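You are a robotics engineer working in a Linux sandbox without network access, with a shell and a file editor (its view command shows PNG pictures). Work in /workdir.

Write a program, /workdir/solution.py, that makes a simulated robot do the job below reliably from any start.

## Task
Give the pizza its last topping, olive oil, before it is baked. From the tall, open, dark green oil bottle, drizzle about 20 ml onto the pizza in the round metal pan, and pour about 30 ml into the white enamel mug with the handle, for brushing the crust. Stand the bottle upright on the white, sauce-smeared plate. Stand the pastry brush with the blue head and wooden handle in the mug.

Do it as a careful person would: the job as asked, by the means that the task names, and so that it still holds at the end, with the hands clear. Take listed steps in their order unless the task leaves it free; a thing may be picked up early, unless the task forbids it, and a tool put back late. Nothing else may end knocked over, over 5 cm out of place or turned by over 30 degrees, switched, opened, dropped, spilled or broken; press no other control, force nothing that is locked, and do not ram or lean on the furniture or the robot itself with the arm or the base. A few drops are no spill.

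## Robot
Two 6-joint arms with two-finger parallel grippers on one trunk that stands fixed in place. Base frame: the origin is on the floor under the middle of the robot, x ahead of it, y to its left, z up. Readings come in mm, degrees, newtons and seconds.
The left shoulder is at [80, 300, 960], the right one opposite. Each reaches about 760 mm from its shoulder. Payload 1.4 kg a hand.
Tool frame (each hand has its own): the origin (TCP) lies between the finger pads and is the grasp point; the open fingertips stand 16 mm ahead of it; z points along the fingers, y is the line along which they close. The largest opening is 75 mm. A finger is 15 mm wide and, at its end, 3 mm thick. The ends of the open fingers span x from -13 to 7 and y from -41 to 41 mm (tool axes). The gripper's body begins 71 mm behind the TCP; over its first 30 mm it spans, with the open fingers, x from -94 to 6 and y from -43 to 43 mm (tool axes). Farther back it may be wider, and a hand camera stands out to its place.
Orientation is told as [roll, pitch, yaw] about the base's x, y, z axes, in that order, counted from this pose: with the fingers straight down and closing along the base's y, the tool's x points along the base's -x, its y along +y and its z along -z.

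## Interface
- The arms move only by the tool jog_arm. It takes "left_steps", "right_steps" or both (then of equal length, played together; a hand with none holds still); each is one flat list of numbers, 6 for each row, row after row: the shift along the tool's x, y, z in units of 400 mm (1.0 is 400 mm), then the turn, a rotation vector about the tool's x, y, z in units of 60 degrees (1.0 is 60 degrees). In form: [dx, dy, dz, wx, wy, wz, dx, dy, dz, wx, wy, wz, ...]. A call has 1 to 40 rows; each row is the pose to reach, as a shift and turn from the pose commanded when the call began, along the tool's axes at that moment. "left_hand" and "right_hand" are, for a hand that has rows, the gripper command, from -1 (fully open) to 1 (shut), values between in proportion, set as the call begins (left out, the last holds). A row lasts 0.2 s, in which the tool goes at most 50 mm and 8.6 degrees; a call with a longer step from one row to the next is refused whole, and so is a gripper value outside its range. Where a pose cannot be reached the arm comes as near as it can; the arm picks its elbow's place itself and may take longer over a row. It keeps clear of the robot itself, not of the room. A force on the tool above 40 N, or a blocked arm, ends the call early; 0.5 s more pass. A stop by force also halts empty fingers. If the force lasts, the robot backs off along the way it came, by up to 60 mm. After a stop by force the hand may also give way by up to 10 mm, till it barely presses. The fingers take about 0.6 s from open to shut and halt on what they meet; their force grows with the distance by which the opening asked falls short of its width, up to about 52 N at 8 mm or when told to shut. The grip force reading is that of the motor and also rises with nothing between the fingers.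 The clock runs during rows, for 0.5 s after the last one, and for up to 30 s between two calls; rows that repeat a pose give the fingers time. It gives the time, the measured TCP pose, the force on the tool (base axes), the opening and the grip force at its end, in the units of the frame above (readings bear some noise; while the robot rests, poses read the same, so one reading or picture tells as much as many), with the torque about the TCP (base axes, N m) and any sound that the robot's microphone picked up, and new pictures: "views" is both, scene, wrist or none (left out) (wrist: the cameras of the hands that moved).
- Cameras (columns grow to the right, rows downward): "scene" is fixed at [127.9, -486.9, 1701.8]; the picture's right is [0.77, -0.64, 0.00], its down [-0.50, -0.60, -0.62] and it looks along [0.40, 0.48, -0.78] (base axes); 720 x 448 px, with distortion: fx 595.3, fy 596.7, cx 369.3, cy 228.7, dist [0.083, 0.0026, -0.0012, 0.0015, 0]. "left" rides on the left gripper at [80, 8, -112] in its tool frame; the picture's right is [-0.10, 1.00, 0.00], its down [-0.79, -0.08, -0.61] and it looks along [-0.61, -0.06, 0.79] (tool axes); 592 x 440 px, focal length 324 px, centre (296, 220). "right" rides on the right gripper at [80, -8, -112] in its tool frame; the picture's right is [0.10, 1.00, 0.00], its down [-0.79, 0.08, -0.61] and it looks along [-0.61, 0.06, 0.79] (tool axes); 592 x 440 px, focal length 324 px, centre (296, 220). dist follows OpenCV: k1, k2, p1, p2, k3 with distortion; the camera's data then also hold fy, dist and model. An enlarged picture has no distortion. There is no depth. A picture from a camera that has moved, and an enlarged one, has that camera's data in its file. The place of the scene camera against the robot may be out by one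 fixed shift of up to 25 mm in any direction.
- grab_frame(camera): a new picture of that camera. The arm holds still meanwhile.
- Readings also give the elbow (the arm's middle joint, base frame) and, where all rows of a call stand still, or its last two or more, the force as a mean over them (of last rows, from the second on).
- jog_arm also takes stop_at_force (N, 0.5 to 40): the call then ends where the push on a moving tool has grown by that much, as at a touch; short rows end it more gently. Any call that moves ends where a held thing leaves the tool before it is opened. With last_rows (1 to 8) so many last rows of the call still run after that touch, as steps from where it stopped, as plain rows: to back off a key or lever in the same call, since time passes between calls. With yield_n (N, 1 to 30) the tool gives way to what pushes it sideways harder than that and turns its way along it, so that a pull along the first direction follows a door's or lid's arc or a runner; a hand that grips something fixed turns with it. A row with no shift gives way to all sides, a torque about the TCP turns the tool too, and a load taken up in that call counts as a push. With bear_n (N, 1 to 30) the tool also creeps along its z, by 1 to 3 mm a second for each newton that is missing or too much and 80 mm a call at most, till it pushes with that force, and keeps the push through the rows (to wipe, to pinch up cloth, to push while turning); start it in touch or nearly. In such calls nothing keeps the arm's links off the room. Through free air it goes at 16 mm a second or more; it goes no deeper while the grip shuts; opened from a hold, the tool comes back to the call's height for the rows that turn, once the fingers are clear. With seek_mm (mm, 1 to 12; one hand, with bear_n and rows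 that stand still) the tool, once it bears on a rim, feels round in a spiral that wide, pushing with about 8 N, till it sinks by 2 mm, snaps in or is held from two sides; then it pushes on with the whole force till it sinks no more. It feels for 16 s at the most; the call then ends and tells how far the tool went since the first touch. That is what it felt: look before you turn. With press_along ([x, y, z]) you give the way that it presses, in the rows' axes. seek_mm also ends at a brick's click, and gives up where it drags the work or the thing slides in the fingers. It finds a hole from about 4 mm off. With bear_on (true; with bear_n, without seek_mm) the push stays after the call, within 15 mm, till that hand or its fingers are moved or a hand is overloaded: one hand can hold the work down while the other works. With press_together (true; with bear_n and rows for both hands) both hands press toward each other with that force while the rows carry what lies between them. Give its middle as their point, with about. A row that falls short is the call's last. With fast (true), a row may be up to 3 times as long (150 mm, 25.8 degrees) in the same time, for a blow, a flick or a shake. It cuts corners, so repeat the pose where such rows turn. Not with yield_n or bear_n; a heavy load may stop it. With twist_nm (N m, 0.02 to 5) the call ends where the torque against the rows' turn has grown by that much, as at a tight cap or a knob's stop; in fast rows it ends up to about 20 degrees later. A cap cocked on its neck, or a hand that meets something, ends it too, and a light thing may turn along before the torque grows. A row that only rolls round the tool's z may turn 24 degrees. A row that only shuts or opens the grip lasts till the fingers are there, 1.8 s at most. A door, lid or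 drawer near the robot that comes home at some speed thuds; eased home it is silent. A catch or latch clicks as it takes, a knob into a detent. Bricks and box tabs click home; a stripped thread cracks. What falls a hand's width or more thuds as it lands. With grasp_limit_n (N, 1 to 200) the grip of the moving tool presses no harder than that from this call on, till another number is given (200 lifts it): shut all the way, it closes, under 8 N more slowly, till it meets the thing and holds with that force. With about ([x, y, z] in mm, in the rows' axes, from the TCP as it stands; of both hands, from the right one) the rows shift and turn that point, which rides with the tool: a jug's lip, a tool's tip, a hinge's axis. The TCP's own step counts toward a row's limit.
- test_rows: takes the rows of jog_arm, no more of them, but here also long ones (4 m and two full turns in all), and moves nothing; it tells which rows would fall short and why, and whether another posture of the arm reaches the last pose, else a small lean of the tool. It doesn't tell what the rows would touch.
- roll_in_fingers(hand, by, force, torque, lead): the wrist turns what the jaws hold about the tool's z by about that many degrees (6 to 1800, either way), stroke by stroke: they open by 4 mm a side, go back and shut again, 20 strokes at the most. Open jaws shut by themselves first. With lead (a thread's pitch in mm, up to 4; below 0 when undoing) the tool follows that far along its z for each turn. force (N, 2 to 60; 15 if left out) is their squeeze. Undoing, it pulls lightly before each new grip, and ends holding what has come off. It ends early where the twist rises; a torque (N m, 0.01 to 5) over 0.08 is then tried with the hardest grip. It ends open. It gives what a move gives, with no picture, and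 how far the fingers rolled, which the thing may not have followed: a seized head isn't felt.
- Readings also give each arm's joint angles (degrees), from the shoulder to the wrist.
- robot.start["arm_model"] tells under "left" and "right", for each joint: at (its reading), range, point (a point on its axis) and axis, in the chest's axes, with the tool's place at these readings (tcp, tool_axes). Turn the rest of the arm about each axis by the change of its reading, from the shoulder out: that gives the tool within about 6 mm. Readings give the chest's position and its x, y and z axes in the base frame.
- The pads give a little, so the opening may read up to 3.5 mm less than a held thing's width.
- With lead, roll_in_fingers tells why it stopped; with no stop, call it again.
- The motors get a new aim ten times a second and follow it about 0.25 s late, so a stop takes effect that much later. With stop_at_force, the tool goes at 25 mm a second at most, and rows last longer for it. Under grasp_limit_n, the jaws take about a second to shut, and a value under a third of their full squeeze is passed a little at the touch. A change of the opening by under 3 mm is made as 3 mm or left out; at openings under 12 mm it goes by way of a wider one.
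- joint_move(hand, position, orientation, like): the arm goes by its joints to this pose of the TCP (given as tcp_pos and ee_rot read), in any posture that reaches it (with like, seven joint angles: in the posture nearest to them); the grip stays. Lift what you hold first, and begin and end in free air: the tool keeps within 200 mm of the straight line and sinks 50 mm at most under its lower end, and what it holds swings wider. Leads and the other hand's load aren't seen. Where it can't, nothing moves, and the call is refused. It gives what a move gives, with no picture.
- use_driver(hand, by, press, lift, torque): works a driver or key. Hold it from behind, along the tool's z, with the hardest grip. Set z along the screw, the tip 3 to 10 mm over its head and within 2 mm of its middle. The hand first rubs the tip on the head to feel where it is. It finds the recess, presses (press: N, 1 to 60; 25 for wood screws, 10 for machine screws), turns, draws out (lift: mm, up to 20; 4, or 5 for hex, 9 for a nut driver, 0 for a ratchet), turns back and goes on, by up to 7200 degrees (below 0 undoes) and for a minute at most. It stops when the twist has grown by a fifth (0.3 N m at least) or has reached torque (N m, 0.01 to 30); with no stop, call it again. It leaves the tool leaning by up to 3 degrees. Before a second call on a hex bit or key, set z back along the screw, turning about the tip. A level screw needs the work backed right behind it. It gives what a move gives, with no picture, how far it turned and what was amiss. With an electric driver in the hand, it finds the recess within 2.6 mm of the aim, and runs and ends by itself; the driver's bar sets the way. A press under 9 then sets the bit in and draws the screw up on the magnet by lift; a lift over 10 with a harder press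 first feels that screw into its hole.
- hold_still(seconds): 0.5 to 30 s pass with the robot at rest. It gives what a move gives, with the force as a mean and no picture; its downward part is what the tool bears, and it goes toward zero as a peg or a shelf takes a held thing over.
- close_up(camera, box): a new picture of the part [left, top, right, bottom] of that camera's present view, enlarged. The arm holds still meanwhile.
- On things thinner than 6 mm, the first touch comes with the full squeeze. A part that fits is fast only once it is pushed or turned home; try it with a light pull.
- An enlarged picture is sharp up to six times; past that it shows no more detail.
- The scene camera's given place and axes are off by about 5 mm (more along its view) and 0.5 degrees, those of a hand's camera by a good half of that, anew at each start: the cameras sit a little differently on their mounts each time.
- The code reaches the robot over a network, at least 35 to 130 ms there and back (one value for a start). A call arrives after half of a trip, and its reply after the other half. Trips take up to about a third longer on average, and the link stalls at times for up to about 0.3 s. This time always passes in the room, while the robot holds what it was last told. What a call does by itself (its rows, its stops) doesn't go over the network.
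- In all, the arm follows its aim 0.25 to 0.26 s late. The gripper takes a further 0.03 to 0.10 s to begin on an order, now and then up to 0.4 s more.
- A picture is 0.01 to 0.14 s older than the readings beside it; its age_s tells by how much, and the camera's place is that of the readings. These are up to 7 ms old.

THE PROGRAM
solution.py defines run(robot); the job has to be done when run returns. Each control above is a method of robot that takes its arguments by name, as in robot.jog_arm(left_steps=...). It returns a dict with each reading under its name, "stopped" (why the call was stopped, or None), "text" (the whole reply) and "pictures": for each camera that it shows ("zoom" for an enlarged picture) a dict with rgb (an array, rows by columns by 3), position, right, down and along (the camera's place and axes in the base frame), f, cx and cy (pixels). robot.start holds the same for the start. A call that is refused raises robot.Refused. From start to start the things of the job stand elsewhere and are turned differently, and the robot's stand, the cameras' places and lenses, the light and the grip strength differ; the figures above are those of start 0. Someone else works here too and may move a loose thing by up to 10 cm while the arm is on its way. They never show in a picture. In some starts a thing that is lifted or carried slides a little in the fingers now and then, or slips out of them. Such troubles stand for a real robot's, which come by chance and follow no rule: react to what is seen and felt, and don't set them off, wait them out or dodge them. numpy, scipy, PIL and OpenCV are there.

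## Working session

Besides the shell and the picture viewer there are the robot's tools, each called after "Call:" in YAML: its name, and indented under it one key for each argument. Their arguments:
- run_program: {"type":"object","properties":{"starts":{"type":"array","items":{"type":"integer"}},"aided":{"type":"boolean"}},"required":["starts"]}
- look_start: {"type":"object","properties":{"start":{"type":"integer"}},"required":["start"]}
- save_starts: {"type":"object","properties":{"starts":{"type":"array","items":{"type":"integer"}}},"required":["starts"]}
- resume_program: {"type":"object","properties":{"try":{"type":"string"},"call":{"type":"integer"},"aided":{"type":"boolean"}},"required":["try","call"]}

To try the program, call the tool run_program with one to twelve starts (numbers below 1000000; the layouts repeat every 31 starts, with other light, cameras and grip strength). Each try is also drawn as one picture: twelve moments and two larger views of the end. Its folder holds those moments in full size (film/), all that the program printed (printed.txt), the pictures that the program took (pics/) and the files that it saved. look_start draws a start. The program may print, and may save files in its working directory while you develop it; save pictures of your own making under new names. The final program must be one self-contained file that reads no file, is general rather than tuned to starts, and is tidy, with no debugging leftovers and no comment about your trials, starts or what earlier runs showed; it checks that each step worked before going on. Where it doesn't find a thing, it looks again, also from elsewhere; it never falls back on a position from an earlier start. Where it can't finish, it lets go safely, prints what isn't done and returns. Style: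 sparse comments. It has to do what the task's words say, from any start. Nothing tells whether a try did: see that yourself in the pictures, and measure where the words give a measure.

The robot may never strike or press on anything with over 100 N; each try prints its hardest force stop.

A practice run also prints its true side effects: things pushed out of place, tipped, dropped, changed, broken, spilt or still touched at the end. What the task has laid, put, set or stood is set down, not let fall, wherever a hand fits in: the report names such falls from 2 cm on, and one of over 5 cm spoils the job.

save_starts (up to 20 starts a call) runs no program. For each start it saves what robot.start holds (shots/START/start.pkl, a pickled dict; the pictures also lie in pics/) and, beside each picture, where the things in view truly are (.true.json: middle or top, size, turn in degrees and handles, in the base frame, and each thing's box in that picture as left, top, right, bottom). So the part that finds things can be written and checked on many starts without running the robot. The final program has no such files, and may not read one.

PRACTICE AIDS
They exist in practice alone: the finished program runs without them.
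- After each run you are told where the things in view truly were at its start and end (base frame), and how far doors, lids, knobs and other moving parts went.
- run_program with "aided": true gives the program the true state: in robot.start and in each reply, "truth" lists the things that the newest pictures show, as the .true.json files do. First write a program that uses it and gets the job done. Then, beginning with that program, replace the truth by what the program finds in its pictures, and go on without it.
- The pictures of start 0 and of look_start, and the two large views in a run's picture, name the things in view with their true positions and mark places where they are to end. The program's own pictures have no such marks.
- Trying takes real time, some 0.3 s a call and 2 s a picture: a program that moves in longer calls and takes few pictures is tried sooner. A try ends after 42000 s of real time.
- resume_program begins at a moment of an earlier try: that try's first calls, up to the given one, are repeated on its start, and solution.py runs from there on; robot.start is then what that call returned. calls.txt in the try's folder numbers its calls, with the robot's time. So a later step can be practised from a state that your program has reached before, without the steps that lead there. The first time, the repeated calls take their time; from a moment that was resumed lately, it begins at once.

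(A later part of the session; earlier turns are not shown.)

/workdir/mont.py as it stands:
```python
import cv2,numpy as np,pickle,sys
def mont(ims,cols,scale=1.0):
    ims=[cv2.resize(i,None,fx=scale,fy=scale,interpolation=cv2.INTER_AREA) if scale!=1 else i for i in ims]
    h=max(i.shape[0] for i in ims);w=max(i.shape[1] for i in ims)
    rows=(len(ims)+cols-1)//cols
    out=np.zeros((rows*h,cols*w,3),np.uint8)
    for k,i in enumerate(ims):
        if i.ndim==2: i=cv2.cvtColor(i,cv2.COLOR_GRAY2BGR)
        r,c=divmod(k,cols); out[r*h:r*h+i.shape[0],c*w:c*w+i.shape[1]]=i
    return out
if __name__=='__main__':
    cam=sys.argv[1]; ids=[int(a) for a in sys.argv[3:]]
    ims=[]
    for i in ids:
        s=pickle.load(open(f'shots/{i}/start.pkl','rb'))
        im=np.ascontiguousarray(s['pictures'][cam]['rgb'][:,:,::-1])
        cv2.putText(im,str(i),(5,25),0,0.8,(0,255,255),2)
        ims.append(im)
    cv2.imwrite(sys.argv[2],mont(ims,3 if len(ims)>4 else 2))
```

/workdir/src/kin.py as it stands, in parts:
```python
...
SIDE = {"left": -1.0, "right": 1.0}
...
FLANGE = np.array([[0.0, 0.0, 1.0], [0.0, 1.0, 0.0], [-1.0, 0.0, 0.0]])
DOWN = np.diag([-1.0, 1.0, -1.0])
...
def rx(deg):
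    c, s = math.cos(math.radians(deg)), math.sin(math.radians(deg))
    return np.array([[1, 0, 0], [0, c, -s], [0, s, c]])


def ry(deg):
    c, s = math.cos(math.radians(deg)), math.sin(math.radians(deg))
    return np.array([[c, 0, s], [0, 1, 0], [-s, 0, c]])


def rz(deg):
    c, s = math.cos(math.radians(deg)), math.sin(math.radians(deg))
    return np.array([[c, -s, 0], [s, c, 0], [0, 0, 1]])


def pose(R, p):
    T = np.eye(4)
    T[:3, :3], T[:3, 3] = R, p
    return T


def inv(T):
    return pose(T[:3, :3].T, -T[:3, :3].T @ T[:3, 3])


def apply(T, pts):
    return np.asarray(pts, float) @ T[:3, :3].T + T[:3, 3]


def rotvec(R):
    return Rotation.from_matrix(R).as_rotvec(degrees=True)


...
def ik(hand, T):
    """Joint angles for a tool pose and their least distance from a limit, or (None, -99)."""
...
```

```bash
cd /workdir; ls runs/003_start0 runs/003_start0/*/; cut -c1-420 runs/003_start0/printed.txt | head -90; cat runs/003_start0/calls.txt | cut -c1-200
```

```text
runs/003_start0:
calls.txt
film
film.png
pics
printed.txt
solution.py

runs/003_start0/film/:
00_0s.png
01_0s.png
02_0s.png
03_6s.png
04_6s.png
05_6s.png
06_6s.png
07_6s.png
08_6s.png
09_8s.png
10_8s.png
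11_8s.png

runs/003_start0/pics/:
000_left.json
000_left.png
000_right.json
000_right.png
000_scene.json
000_scene.png
002_left.json
002_left.png
003_right.json
003_right.png
005_left.json
005_left.png
007_left.json
007_left.png
008_zoom.json
008_zoom.png
009_zoom.json
009_zoom.png
010_zoom.json
010_zoom.png
011_zoom.json
011_zoom.png
012_zoom.json
012_zoom.png
013_left.json
013_left.png
['Refused', 'start']
dict_keys(['stopped', 'text', 'clock', 'left_tcp_pos', 'left_ee_rot', 'left_ft_force', 'left_ft_torque', 'left_finger_gap', 'left_gripper_force', 'left_joint angles', 'left_elbow', 'right_tcp_pos', 'right_ee_rot', 'right_ft_force', 'right_ft_torque', 'right_finger_gap', 'right_gripper_force', 'right_joint angles', 'right_elbow', 'chest position', 'chest axes', 'truth', 'pictures', 'arm_model'])
{'name': 'olive oil bottle', 'centre': [521.0, -288.0, 884.0], 'size': [62.0, 62.0, 288.0], 'yaw': -53.0, 'tilt': 0, 'foot_top_z': [740.0, 1028.0]}
jm left 1.2 q [ 15.8  17.2  55.9  87.5  85.2 -13.4] dq [-0.2 -0.7  0.9  0.3  0.   0.2] dp [-3.8  1.7 -0.6] dr [0.1 0.5 0.3] F [-6.6, 2.2, -7.7] None
clock: 1.2
left_tcp_pos: [396.2, 201.7, 1099.4]
left_ee_rot: [-0.2, -19.5, -29.6]
left_ft_force: [-6.6, 2.2, -7.7]
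left_ft_torque: [0.02, 0.0, -0.02]
left_finger_gap: 75.0
left_gripper_force: 0.0
left_joint angles: [15.6, 16.5, 0.0, 56.8, 87.8, 85.2, -13.2]
left_elbow: [152.0, 273.9, 1212.8]
right_tcp_pos: [250.6, -472.3, 1029.9]
right_ee_rot: [-0.6, 0.0, -0.2]
right_ft_force: [0.1, 0.4, 0.1]
right_ft_torque: [0.01, -0.02, -0.01]
right_finger_gap: 75.0
right_gripper_force: 0.1
right_joint angles: [-36.0, 4.8, 0.0, 88.2, 86.7, 90.5, -35.8]
right_elbow: [94.0, -324.9, 1222.9]
chest position: [-0.2, 0.0, 959.9]
chest axes: [[1.0, -0.0001, 0.0], [0.0001, 1.0, 0.0], [0.0, 0.0, 1.0]]
dict_keys(['stopped', 'text', 'taken', 'truth', 'pictures']) taken
no ik right [ 380. -300. 1120.] [ -1.   11.8  57.5  92.   83.  -19.8] -3.9866082252987525
jm left 2.5 q [ 27.1  37.5  49.   80.8  81.9 -32. ] dq [-0.1  0.  -0.7  1.   0.3  0.4] dp [-1.4  2.8  2.6] dr [0.3 0.3 0.6] F [-4.7, 3.0, -2.9] None
jm left 4.1 q [ 27.2  31.5  98.8   3.4  46.4 -33.4] dq [ 0.1  0.5 -0.5  0.   0.6  0.4] dp [ 2.  -0.4 -2.5] dr [0.4 0.2 0.5] F [6.4, -3.0, -0.3] None
1.47 times; it has an f, cx and cy of its own {'position': array([454. , 116.3, 884.3]), 'right': array([1. , 0.1, 0.1]), 'down': array([-0.1,  0.1,  1. ]), 'along': array([ 0.1, -1. ,  0.1]), 'f': 475.9, 'cx': 296.0, 'cy': 293.3, 'age_s': 0.093, 'rgb': (440, 592, 3)}
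3.50 times; it has an f, cx and cy of its own {'position': array([ 127.9, -486.9, 1701.8]), 'right': array([ 0.8, -0.6,  0. ]), 'down': array([-0.5, -0.6, -0.6]), 'along': array([ 0.4,  0.5, -0.8]), 'f': 2081.7, 'cx': -24.1, 'cy': -177.9, 'age_s': 0.077, 'rgb': (450, 720, 3)}
5.65 times; it has an f, cx and cy of its own {'position': array([ 127.9, -486.9, 1701.8]), 'right': array([ 0.8, -0.6,  0. ]), 'down': array([-0.5, -0.6, -0.6]), 'along': array([ 0.4,  0.5, -0.8]), 'f': 3365.7, 'cx': 638.1, 'cy': -232.6, 'age_s': 0.084, 'rgb': (450, 720, 3)}
1.02 times; it has an f, cx and cy of its own {'position': array([ 127.9, -486.9, 1701.8]), 'right': array([ 0.8, -0.6,  0. ]), 'down': array([-0.5, -0.6, -0.6]), 'along': array([ 0.4,  0.5, -0.8]), 'f': 606.3, 'cx': 367.1, 'cy': 229.2, 'age_s': 0.085, 'rgb': (450, 720, 3)}
clock: 5.8
left_tcp_pos: [467.8, 13.1, 917.6]
left_ee_rot: [0.7, -59.8, -80.1]
left_ft_force: [1.4, -2.6, -2.0]
left_ft_torque: [0.03, -0.1, 0.12]
left_finger_gap: 75.0
left_gripper_force: 0.1
left_joint angles: [23.5, 26.6, 0.0, 101.4, 8.0, 44.4, -36.9]
left_elbow: [187.0, 244.9, 1195.9]
right_tcp_pos: [250.7, -472.2, 1029.9]
right_ee_rot: [-0.6, 0.0, -0.2]
right_ft_force: [-0.3, 0.3, 0.0]
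right_ft_torque: [-0.01, -0.01, -0.01]
right_finger_gap: 75.0
right_gripper_force: 0.1
right_joint angles: [-36.0, 4.8, 0.0, 88.2, 86.7, 90.5, -35.8]
right_elbow: [94.0, -324.9, 1222.9]
left joints allow a turn about the tool's z of: [80.0, -160.0]
chest position: [-0.2, 0.0, 959.9]
chest axes: [[1.0, 0.0, 0.0], [0.0, 1.0, 0.0], [0.0, 0.0, 1.0]] dict_keys(['stopped', 'text', 'clock', 'left_tcp_pos', 'left_ee_rot', 'left_ft_force', 'left_ft_torque', 'left_finger_gap', 'left_gripper_force', 'left_joint angles', 'left_elbow', 'right_tcp_pos', 'right_ee_rot', 'right_ft_force', 'right_ft_torque', 'right_finger_gap', 'right_gripper_force', 'right_joint angles', 'right_elbow', "left joints allow a turn
clock: 7.4
left_tcp_pos: [467.8, 13.3, 917.4]
left_ee_rot: [0.6, -59.8, -80.0]
left_ft_force: [3.3, -1.0, -1.1]
left_mean force: [3.25, -1.48, -0.58]
left_ft_torque: [0.0, -0.05, 0.06]
left_finger_gap: 75.0
left_gripper_force: 0.2
left_joint angles: [23.5, 26.6, 0.0, 101.4, 8.0, 44.4, -36.9]
left_elbow: [187.0, 244.9, 1195.9]
right_tcp_pos: [250.6, -472.2, 1029.9]
right_ee_rot: [-0.6, 0.0, -0.2]
right_ft_force: [-0.2, -0.8, 0.4]
right_mean force: [0.15, 0.13, 0.0]
right_ft_torque: [-0.04, 0.0, 0.04]
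right_finger_gap: 75.0
right_gripper_force: 0.1
right_joint angles: [-36.0, 4.8, 0.0, 88.2, 86.7, 90.5, -35.8]
right_elbow: [94.0, -324.9, 1222.9]
chest position: [-0.2, 0.0, 959.9]
chest axes: [[1.0, 0.0, 0.0], [0.0, 1.0, 0.0], [0.0, 0.0, 1.0]]
{'stopped': None, 'text': 'left hand would fall short: row 2 (row 2: the arm is stretched; short by 308.0 mm and 0.0 degrees; no clear posture reaches the last pose from here)', 'left hand would fall short': 'row 2 (row 2: the arm is stretched; short by 308.0 mm and 0.0 degrees; no clear posture reaches the last pose from here)', 'truth': [{'name': 'olive oil bottle', 'centre': [521.0, -288.0, 884.0], 'size': [62.0, 
1 1.2 s joint_move
2 1.3 s grab_frame
3 1.4 s grab_frame
4 2.5 s joint_move
5 2.7 s grab_frame
6 4.1 s joint_move
7 4.2 s grab_frame
8 4.3 s close_up
9 4.5 s close_up
10 4.6 s close_up
11 4.8 s close_up
12 4.9 s close_up
13 5.8 s jog_arm
14 7.4 s hold_still
15 7.5 s test_rows
```

```bash
cd /workdir; cat > mm.py <<'E'
import sys,cv2,glob,os
from mont import mont
# usage: mm.py out cols scale files...
out,cols,sc=sys.argv[1],int(sys.argv[2]),float(sys.argv[3])
ims=[]
for f in sys.argv[4:]:
    im=cv2.imread(f)
    if sc!=1: im=cv2.resize(im,None,fx=sc,fy=sc,interpolation=cv2.INTER_AREA if sc<1 else cv2.INTER_CUBIC)
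    cv2.putText(im,os.path.basename(f)[:-4],(5,18),0,0.55,(0,255,255),1);ims.append(im)
cv2.imwrite(out,mont(ims,cols))
E
P=runs/003_start0/pics; python3 mm.py v/a.png 3 1 $P/002_left.png $P/007_left.png $P/008_zoom.png $P/009_zoom.png $P/010_zoom.png $P/011_zoom.png
```

```text
(no output)
```

View /workdir/v/a.png

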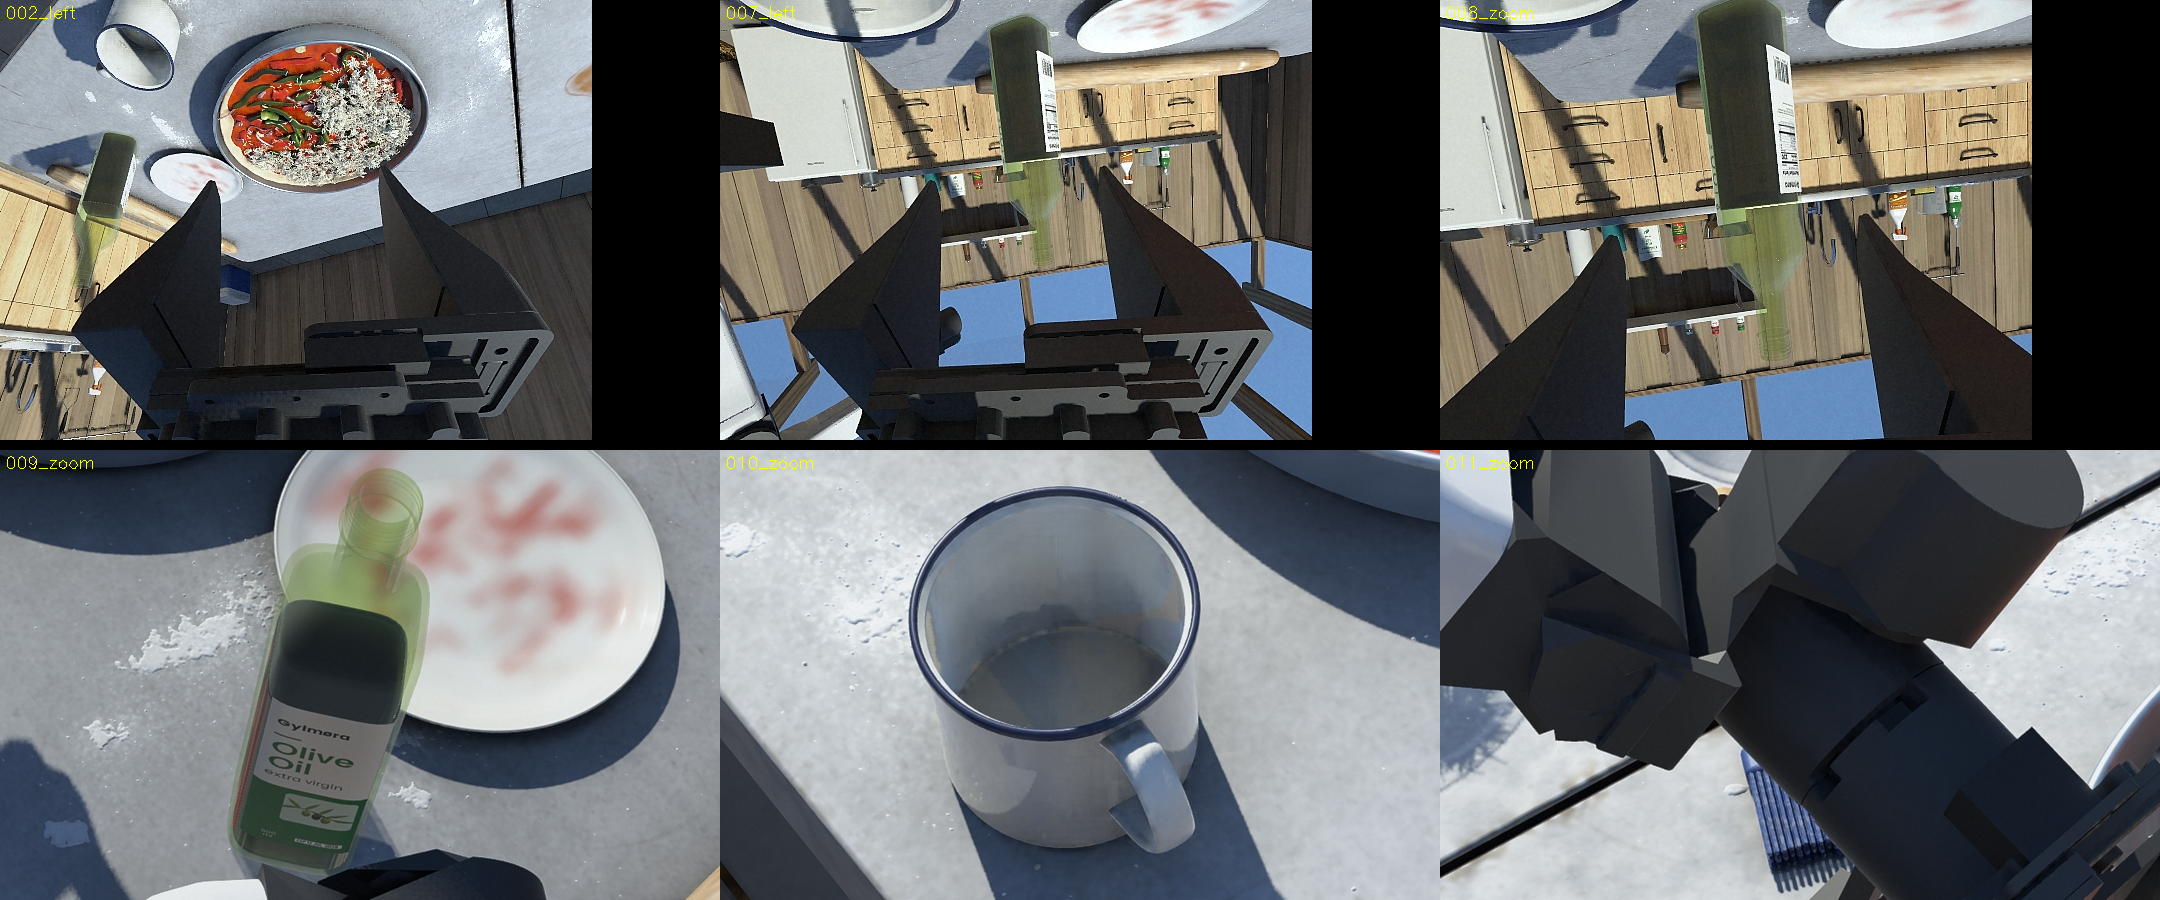

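```bash
cd /workdir; cat > src/xlib.py <<'E'
import pickle,time,json
np.set_printoptions(precision=1,suppress=True,linewidth=170)
class Log:
    """Development wrapper: records every call and reply (without pixels)."""
    def __init__(self,robot):
        self.r=robot; self.start=robot.start; self.Refused=robot.Refused
        self.rec=[('start',{},self.strip(robot.start))]; self.last=robot.start
    def strip(self,r):
        o={k:v for k,v in r.items() if k not in('pictures',)}
        o['pictures']={c:{a:b for a,b in p.items() if a!='rgb'} for c,p in r.get('pictures',{}).items()}
        return o
    def __getattr__(self,n):
        f=getattr(self.r,n)
        def g(**k):
            try: r=f(**k)
            except self.Refused as e:
                self.rec.append((n,k,{'refused':str(e),'pictures':{}})); raise
            self.rec.append((n,k,self.strip(r)))
            if 'clock' in r: self.last=r
            return r
        return g
    def note(self,**k): self.rec.append(('note',k,{'pictures':{}}))
    def save(self): pickle.dump(self.rec,open('log.pkl','wb'))
def rd(r,h): return pose(Rotation.from_euler('xyz',r[h+'_ee_rot'],degrees=True).as_matrix()@DOWN,r[h+'_tcp_pos'])
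def qs(r,h): return np.delete(r[h+'_joint angles'],2)
def jm(robot,h,T,quiet=True):
    q,m=ik(h,T)
    if q is None or m<0:
        print('no ik',h,T[:3,3],q,m); return None
    r=robot.joint_move(hand=h,position=list(T[:3,3]),orientation=list(Rotation.from_matrix(T[:3,:3]@DOWN).as_euler('xyz',degrees=True)),like=list(np.insert(q,2,0)))
    M=rd(r,h)
    if not quiet: print('jm',h,r['clock'],'q',q,'dq',qs(r,h)-q,'dp',M[:3,3]-T[:3,3],'dr',rotvec(M[:3,:3]@T[:3,:3].T),'F',r[h+'_ft_force'],r['stopped'])
    return r
def mount(r,h):
    p=r['pictures'][h]
    return inv(rd(r,h))@pose(np.array([p['right'],p['down'],p['along']]).T,p['position'])
E
cat > src/x2.py <<'E'
def run(robot):
    robot=Log(robot)
    th={t['name']:t for t in robot.start['truth']}
    pan=np.array(th['pizza pan']['centre']); mug=np.array(th['enamel mug']['centre']); pl=np.array(th['side plate']['centre'])
    rng=np.random.default_rng(int(pan.sum()+mug.sum()))
    for h in ('left','right'):
        X=mount(robot.start,h); s=SIDE[h]
        M=rd(robot.start,h)
        up=1100-M[2,3]
        robot.jog_arm(**{h+'_steps':sum([[0,0,-up/400*k/6,0,-20/60*k/6,0] for k in range(1,7)],[])})
    for h in ('left','right'):
        X=mount(robot.start,h); s=SIDE[h]
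        n=0
        for it in range(200000):
            p=np.array([rng.uniform(300,720),-s*rng.uniform(-50,500),rng.uniform(1085,1200)])
            T=pose(rz(rng.uniform(-120,120))@ry(rng.uniform(55,110))@rx(rng.uniform(-25,25))@FLANGE,p)
            q,m=ik(h,T)
            if m<4 or abs(q[5])>90: continue
            C=inv(T@X); c=apply(C,[pan,mug,pl]); uv=c[:,:2]/c[:,2:]*324+[296,220]
            ok=(c[:,2]>0)&(uv[:,0]>50)&(uv[:,0]<540)&(uv[:,1]>35)&(uv[:,1]<170)
            if not(ok[0] and uv[0,1]>70 and ok.sum()>=2): continue
            try: jm(robot,h,T)
            except robot.Refused as e: print(e); continue
            robot.grab_frame(camera=h); n+=1
            if n>=12: break
        jm(robot,h,pose(rz(-s*50)@ry(60)@FLANGE,[270,-s*550,1130]))
    robot.grab_frame(camera='scene')
    robot.save()
E
cat src/kin.py src/xlib.py src/x2.py > solution.py
```

```text
(no output)
```

Call:
run_program:
  starts: [0,1,3,19]
  aided: true

```text
start 0: the program ran to its end; ended at 37 s after 53 calls; force stops 0; side effects: none; picture: runs/004_start0/film.png
truly, at the start (base frame, mm): olive oil bottle middle [521.0, -288.0, 884.0], turned -53.0 degrees; pizza pan middle [691.0, 57.0, 763.0], turned 90.0 degrees; enamel mug middle [405.0, -54.0, 780.0], turned -98.0 degrees; side plate middle [682.0, -250.0, 750.0], turned -179.0 degrees; pastry brush middle [547.0, 371.0, 746.0], turned -113.0 degrees; mug top [407.0, -39.0, 744.0], turned -98.0 degrees; large glass bowl middle [440.0, 580.0, 779.0], turned 90.0 degrees; garlic slice middle [546.0, 111.0, 755.0], turned 90.0 degrees; green pepper strip middle [596.0, 165.0, 761.0], turned 90.0 degrees; red pepper strip middle [587.0, 139.0, 756.0], turned 90.0 degrees; red pepper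 strip middle [557.0, 92.0, 756.0], turned 90.0 degrees; green pepper strip middle [580.0, 86.0, 759.0], turned 90.0 degrees; green pepper strip middle [553.0, 46.0, 757.0], turned 90.0 degrees
truly, at the end (base frame, mm): olive oil bottle middle [521.0, -288.0, 884.0], turned -53.0 degrees; pizza pan middle [691.0, 57.0, 763.0], turned 90.0 degrees; enamel mug middle [405.0, -54.0, 780.0], turned -98.0 degrees; side plate middle [682.0, -250.0, 750.0], turned -179.0 degrees; pastry brush middle [547.0, 371.0, 746.0], turned -113.0 degrees; large glass bowl middle [440.0, 580.0, 779.0], turned 90.0 degrees; green pepper strip middle [405.0, 772.0, 776.0], turned 91.0 degrees; green pepper strip middle [436.0, 784.0, 784.0], turned 90.0 degrees; green pepper strip middle [414.0, 784.0, 778.0], turned 90.0 degrees; red pepper strip middle [428.0, 796.0, 787.0], turned 89.0 degrees

start 1: the program ran to its end; ended at 36 s after 53 calls; force stops 0; side effects: none; picture: runs/004_start1/film.png
truly, at the start (base frame, mm): olive oil bottle middle [457.0, -52.0, 884.0], turned 106.0 degrees; pizza pan middle [741.0, 107.0, 763.0], turned 90.0 degrees; enamel mug middle [470.0, 81.0, 780.0], turned -162.0 degrees; side plate middle [710.0, -215.0, 750.0], turned 98.0 degrees; pastry brush middle [607.0, 471.0, 746.0], turned 161.0 degrees; onion sliver middle [617.0, 1.0, 767.0], turned 90.0 degrees; garlic slice middle [596.0, 161.0, 755.0], turned 90.0 degrees; red pepper strip middle [607.0, 142.0, 756.0], turned 90.0 degrees; onion sliver middle [653.0, -6.0, 758.0], turned 89.0 degrees; green pepper strip middle [603.0, 96.0, 757.0], turned 90.0 degrees; red pepper strip middle [683.0, -20.0, 756.0], turned 90.0 degrees; red pepper strip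 middle [637.0, 189.0, 756.0], turned 90.0 degrees; red pepper strip middle [654.0, 14.0, 756.0], turned 90.0 degrees; green pepper strip middle [630.0, 136.0, 759.0], turned 90.0 degrees; green pepper strip middle [646.0, 215.0, 761.0], turned 90.0 degrees; rolling pin middle [800.0, -410.0, 761.0], turned 180.0 degrees
truly, at the end (base frame, mm): olive oil bottle middle [457.0, -52.0, 884.0], turned 106.0 degrees; pizza pan middle [741.0, 107.0, 763.0], turned 90.0 degrees; enamel mug middle [470.0, 81.0, 780.0], turned -162.0 degrees; side plate middle [710.0, -215.0, 750.0], turned 98.0 degrees; pastry brush middle [607.0, 471.0, 746.0], turned 161.0 degrees; large glass bowl middle [490.0, 630.0, 779.0], turned 90.0 degrees

start 3: the program ran to its end; ended at 38 s after 53 calls; force stops 0; side effects: none; picture: runs/004_start3/film.png
truly, at the start (base frame, mm): olive oil bottle middle [436.0, -146.0, 884.0], turned -81.0 degrees; pizza pan middle [691.0, 57.0, 763.0], turned 90.0 degrees; enamel mug middle [406.0, 132.0, 780.0], turned -35.0 degrees; side plate middle [678.0, -279.0, 750.0], turned 176.0 degrees; pastry brush middle [642.0, 408.0, 746.0], turned -8.0 degrees; mug top [394.0, 141.0, 744.0], turned -35.0 degrees; red pepper strip middle [557.0, 92.0, 756.0], turned 90.0 degrees; green pepper strip middle [553.0, 46.0, 757.0], turned 90.0 degrees; red pepper strip middle [587.0, 139.0, 756.0], turned 90.0 degrees; green pepper strip middle [596.0, 165.0, 761.0], turned 90.0 degrees; green pepper strip middle [580.0, 86.0, 759.0], turned 90.0 degrees; red pepper strip middle [592.0, 113.0, 756.0], turned 90.0 degrees; green pepper strip middle [596.0, 92.0, 756.0], turned 90.0 degrees; green pepper strip middle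 [566.0, 2.0, 757.0], turned 90.0 degrees; red pepper strip middle [589.0, 43.0, 757.0], turned 90.0 degrees; green pepper strip middle [612.0, 73.0, 760.0], turned 90.0 degrees
truly, at the end (base frame, mm): olive oil bottle middle [436.0, -146.0, 884.0], turned -81.0 degrees; pizza pan middle [691.0, 57.0, 763.0], turned 90.0 degrees; enamel mug middle [406.0, 132.0, 780.0], turned -35.0 degrees; side plate middle [678.0, -279.0, 750.0], turned 176.0 degrees; pastry brush middle [642.0, 408.0, 746.0], turned -8.0 degrees; mug top [394.0, 141.0, 744.0], turned -35.0 degrees; large glass bowl middle [440.0, 580.0, 779.0], turned 90.0 degrees

start 19: the program ran to its end; ended at 34 s after 53 calls; force stops 0; side effects: none; picture: runs/004_start19/film.png
truly, at the start (base frame, mm): olive oil bottle middle [489.0, -184.0, 884.0], turned -11.0 degrees; pizza pan middle [691.0, 57.0, 763.0], turned 90.0 degrees; enamel mug middle [380.0, 61.0, 780.0], turned -119.0 degrees; side plate middle [663.0, -269.0, 750.0], turned 103.0 degrees; pastry brush middle [602.0, 355.0, 746.0], turned -165.0 degrees; mug top [387.0, 74.0, 744.0], turned -119.0 degrees; red pepper strip middle [557.0, 93.0, 756.0], turned 90.0 degrees; green pepper strip middle [553.0, 46.0, 757.0], turned 90.0 degrees; red pepper strip middle [587.0, 140.0, 756.0], turned 90.0 degrees; green pepper strip middle [580.0, 86.0, 759.0], turned 90.0 degrees; green pepper strip middle [596.0, 165.0, 761.0], turned 90.0 degrees; red pepper strip middle [592.0, 113.0, 756.0], turned 90.0 degrees; green pepper strip middle [596.0, 92.0, 756.0], turned 90.0 degrees; green pepper strip middle [566.0, 3.0, 757.0], turned 90.0 degrees; onion sliver middle [576.0, 18.0, 755.0], turned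 90.0 degrees; red pepper strip middle [589.0, 44.0, 757.0], turned 90.0 degrees
truly, at the end (base frame, mm): olive oil bottle middle [489.0, -184.0, 884.0], turned -11.0 degrees; pizza pan middle [691.0, 57.0, 763.0], turned 90.0 degrees; enamel mug middle [380.0, 61.0, 780.0], turned -119.0 degrees; side plate middle [663.0, -269.0, 750.0], turned 103.0 degrees; pastry brush middle [602.0, 355.0, 746.0], turned -165.0 degrees; large glass bowl middle [440.0, 580.0, 779.0], turned 90.0 degrees; green pepper strip middle [436.0, 784.0, 784.0], turned 90.0 degrees; red pepper strip middle [428.0, 796.0, 787.0], turned 89.0 degrees; green pepper strip middle [417.0, 810.0, 783.0], turned 89.0 degrees
```

```bash
cd /workdir; cat > dev.py <<'E'
import pickle,json,glob,os,sys
sys.path.insert(0,'/workdir/src')
import numpy as np,cv2
from mont import mont
np.set_printoptions(precision=1,suppress=True,linewidth=170)
def loadpic(f):
    p=json.load(open(f[:-4]+'.json'))
    for k in ('position','right','down','along','dist'):
        if k in p: p[k]=np.array(p[k])
    p['rgb']=np.ascontiguousarray(cv2.imread(f)[:,:,::-1]); p['file']=f
    return p
def loadrun(d):
    rec=pickle.load(open(d+'/log.pkl','rb'))
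    return rec
def calls(d):
    """(number, name, kwargs, reply, last reading) for the real calls."""
    out=[];n=0;last=None
    for name,k,r in loadrun(d):
        if name=='note': continue
        if 'clock' in r: last=r
        out.append((n,name,k,r,last)); n+=1
    return out
def truth(i):
    th={}
    for c in ('left','right','scene'):
        for t in json.load(open(f'/workdir/shots/{i}/pics/000_{c}.true.json'))['things']: th[t['name']]=t
    return th
def proj(p,X):
    c=(np.asarray(X,float)-p['position'])@np.array([p['right'],p['down'],p['along']]).T
    return c[...,:2]/c[...,2:]*p['f']+[p['cx'],p['cy']]
def circ(c,r,z,n=60):
    a=np.linspace(0,2*np.pi,n,endpoint=False)
    return np.c_[c[0]+r*np.cos(a),c[1]+r*np.sin(a),np.full(n,z)]
def mugc(t):
    a=np.radians(t['yaw']); return np.array(t['centre'][:2])-16*np.array([np.cos(a),np.sin(a)])
def dots(im,uv,col,s=1,r=1):
    for u in uv:
        if np.isfinite(u).all() and abs(u).max()<1e4: cv2.circle(im,(int(round((u[0]*s)*8)),int(round((u[1]*s)*8))),r*8,col,-1,cv2.LINE_AA,3)
def bgr(p): return np.ascontiguousarray(p['rgb'][:,:,::-1])
E
cat > t2.py <<'E'
from dev import *
ims=[]
for st,ns in ((0,(4,10,33)),(1,(6,14,37)),(3,(8,20,41))):
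    th=truth(st)
    for n in ns:
        f=glob.glob(f'runs/004_start{st}/pics/{n:03d}_*.png')
        if not f: print('none',st,n);continue
        p=loadpic(f[0]); im=bgr(p)
        dots(im,proj(p,circ(th['pizza pan']['centre'],181,786)),(0,255,0))
        dots(im,proj(p,circ(th['side plate']['centre'],99,760)),(0,255,0))
        dots(im,proj(p,circ(mugc(th['enamel mug']),43,820)),(0,255,0))
        ims.append(im)
cv2.imwrite('v/a.png',mont(ims,3))
E
ls runs/004_start0/ runs/004_start0/pics | tr '\n' ' '; python3 t2.py
```

```text
runs/004_start0/: calls.txt film film.png log.pkl pics printed.txt solution.py  runs/004_start0/pics: 000_left.json 000_left.png 000_right.json 000_right.png 000_scene.json 000_scene.png 004_left.json 004_left.png 007_left.json 007_left.png 009_left.json 009_left.png 011_left.json 011_left.png 013_left.json 013_left.png 015_left.json 015_left.png 018_left.json 018_left.png 020_left.json 020_left.png 022_left.json 022_left.png 024_left.json 024_left.png 026_left.json 026_left.png 029_left.json 029_left.png 032_right.json 032_right.png 035_right.json 035_right.png 037_right.json 037_right.png 039_right.json 039_right.png 041_right.json 041_right.png 043_right.json 043_right.png 046_right.json 046_right.png 048_right.json 048_right.png 050_right.json 050_right.png 052_right.json 052_right.png 055_right.json 055_right.png 057_right.json 057_right.png 059_scene.json 059_scene.png none 0 10
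none 0 33
none 1 6
none 1 14
none 3 8
none 3 41
```

View /workdir/v/a.png

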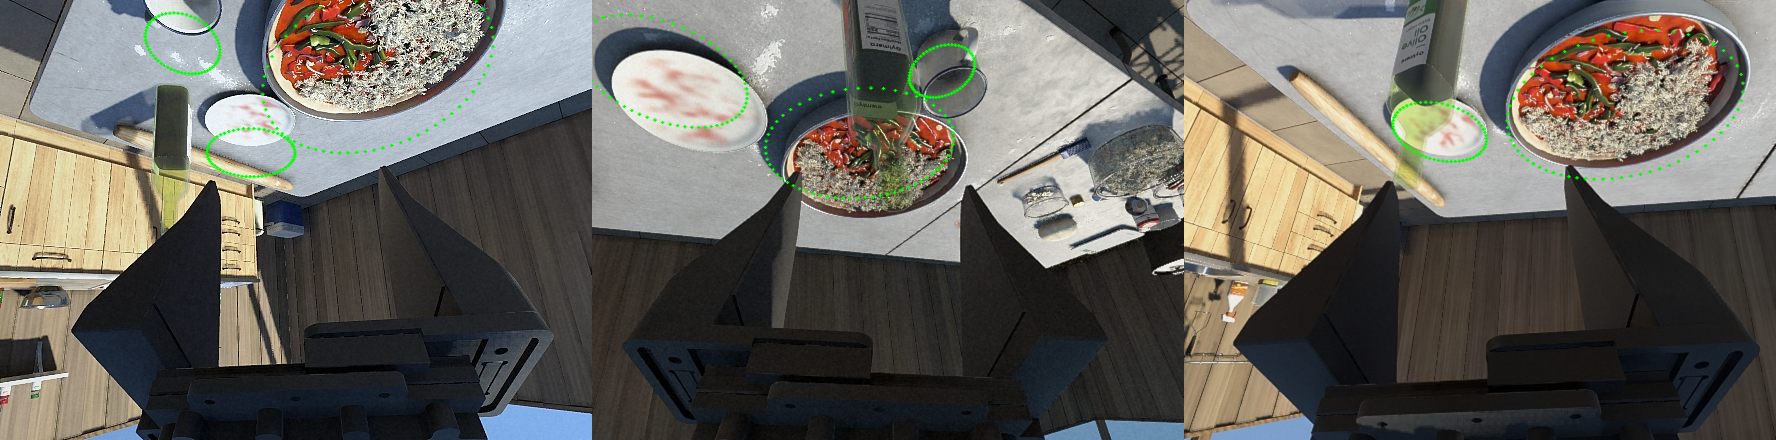

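```bash
cd /workdir; cat > t2.py <<'E'
from dev import *
ims=[]
for st in (0,1,3,19):
    fs=sorted(glob.glob(f'runs/004_start{st}/pics/0*_left.png')+glob.glob(f'runs/004_start{st}/pics/0*_right.png'))[2:]
    for f in fs[2::8]:
        ims.append(cv2.imread(f)[:220])
cv2.imwrite('v/a.png',mont(ims,3,1.15))
E
python3 t2.py; cat runs/004_start0/printed.txt | cut -c1-300
```

```text
(no output)
```

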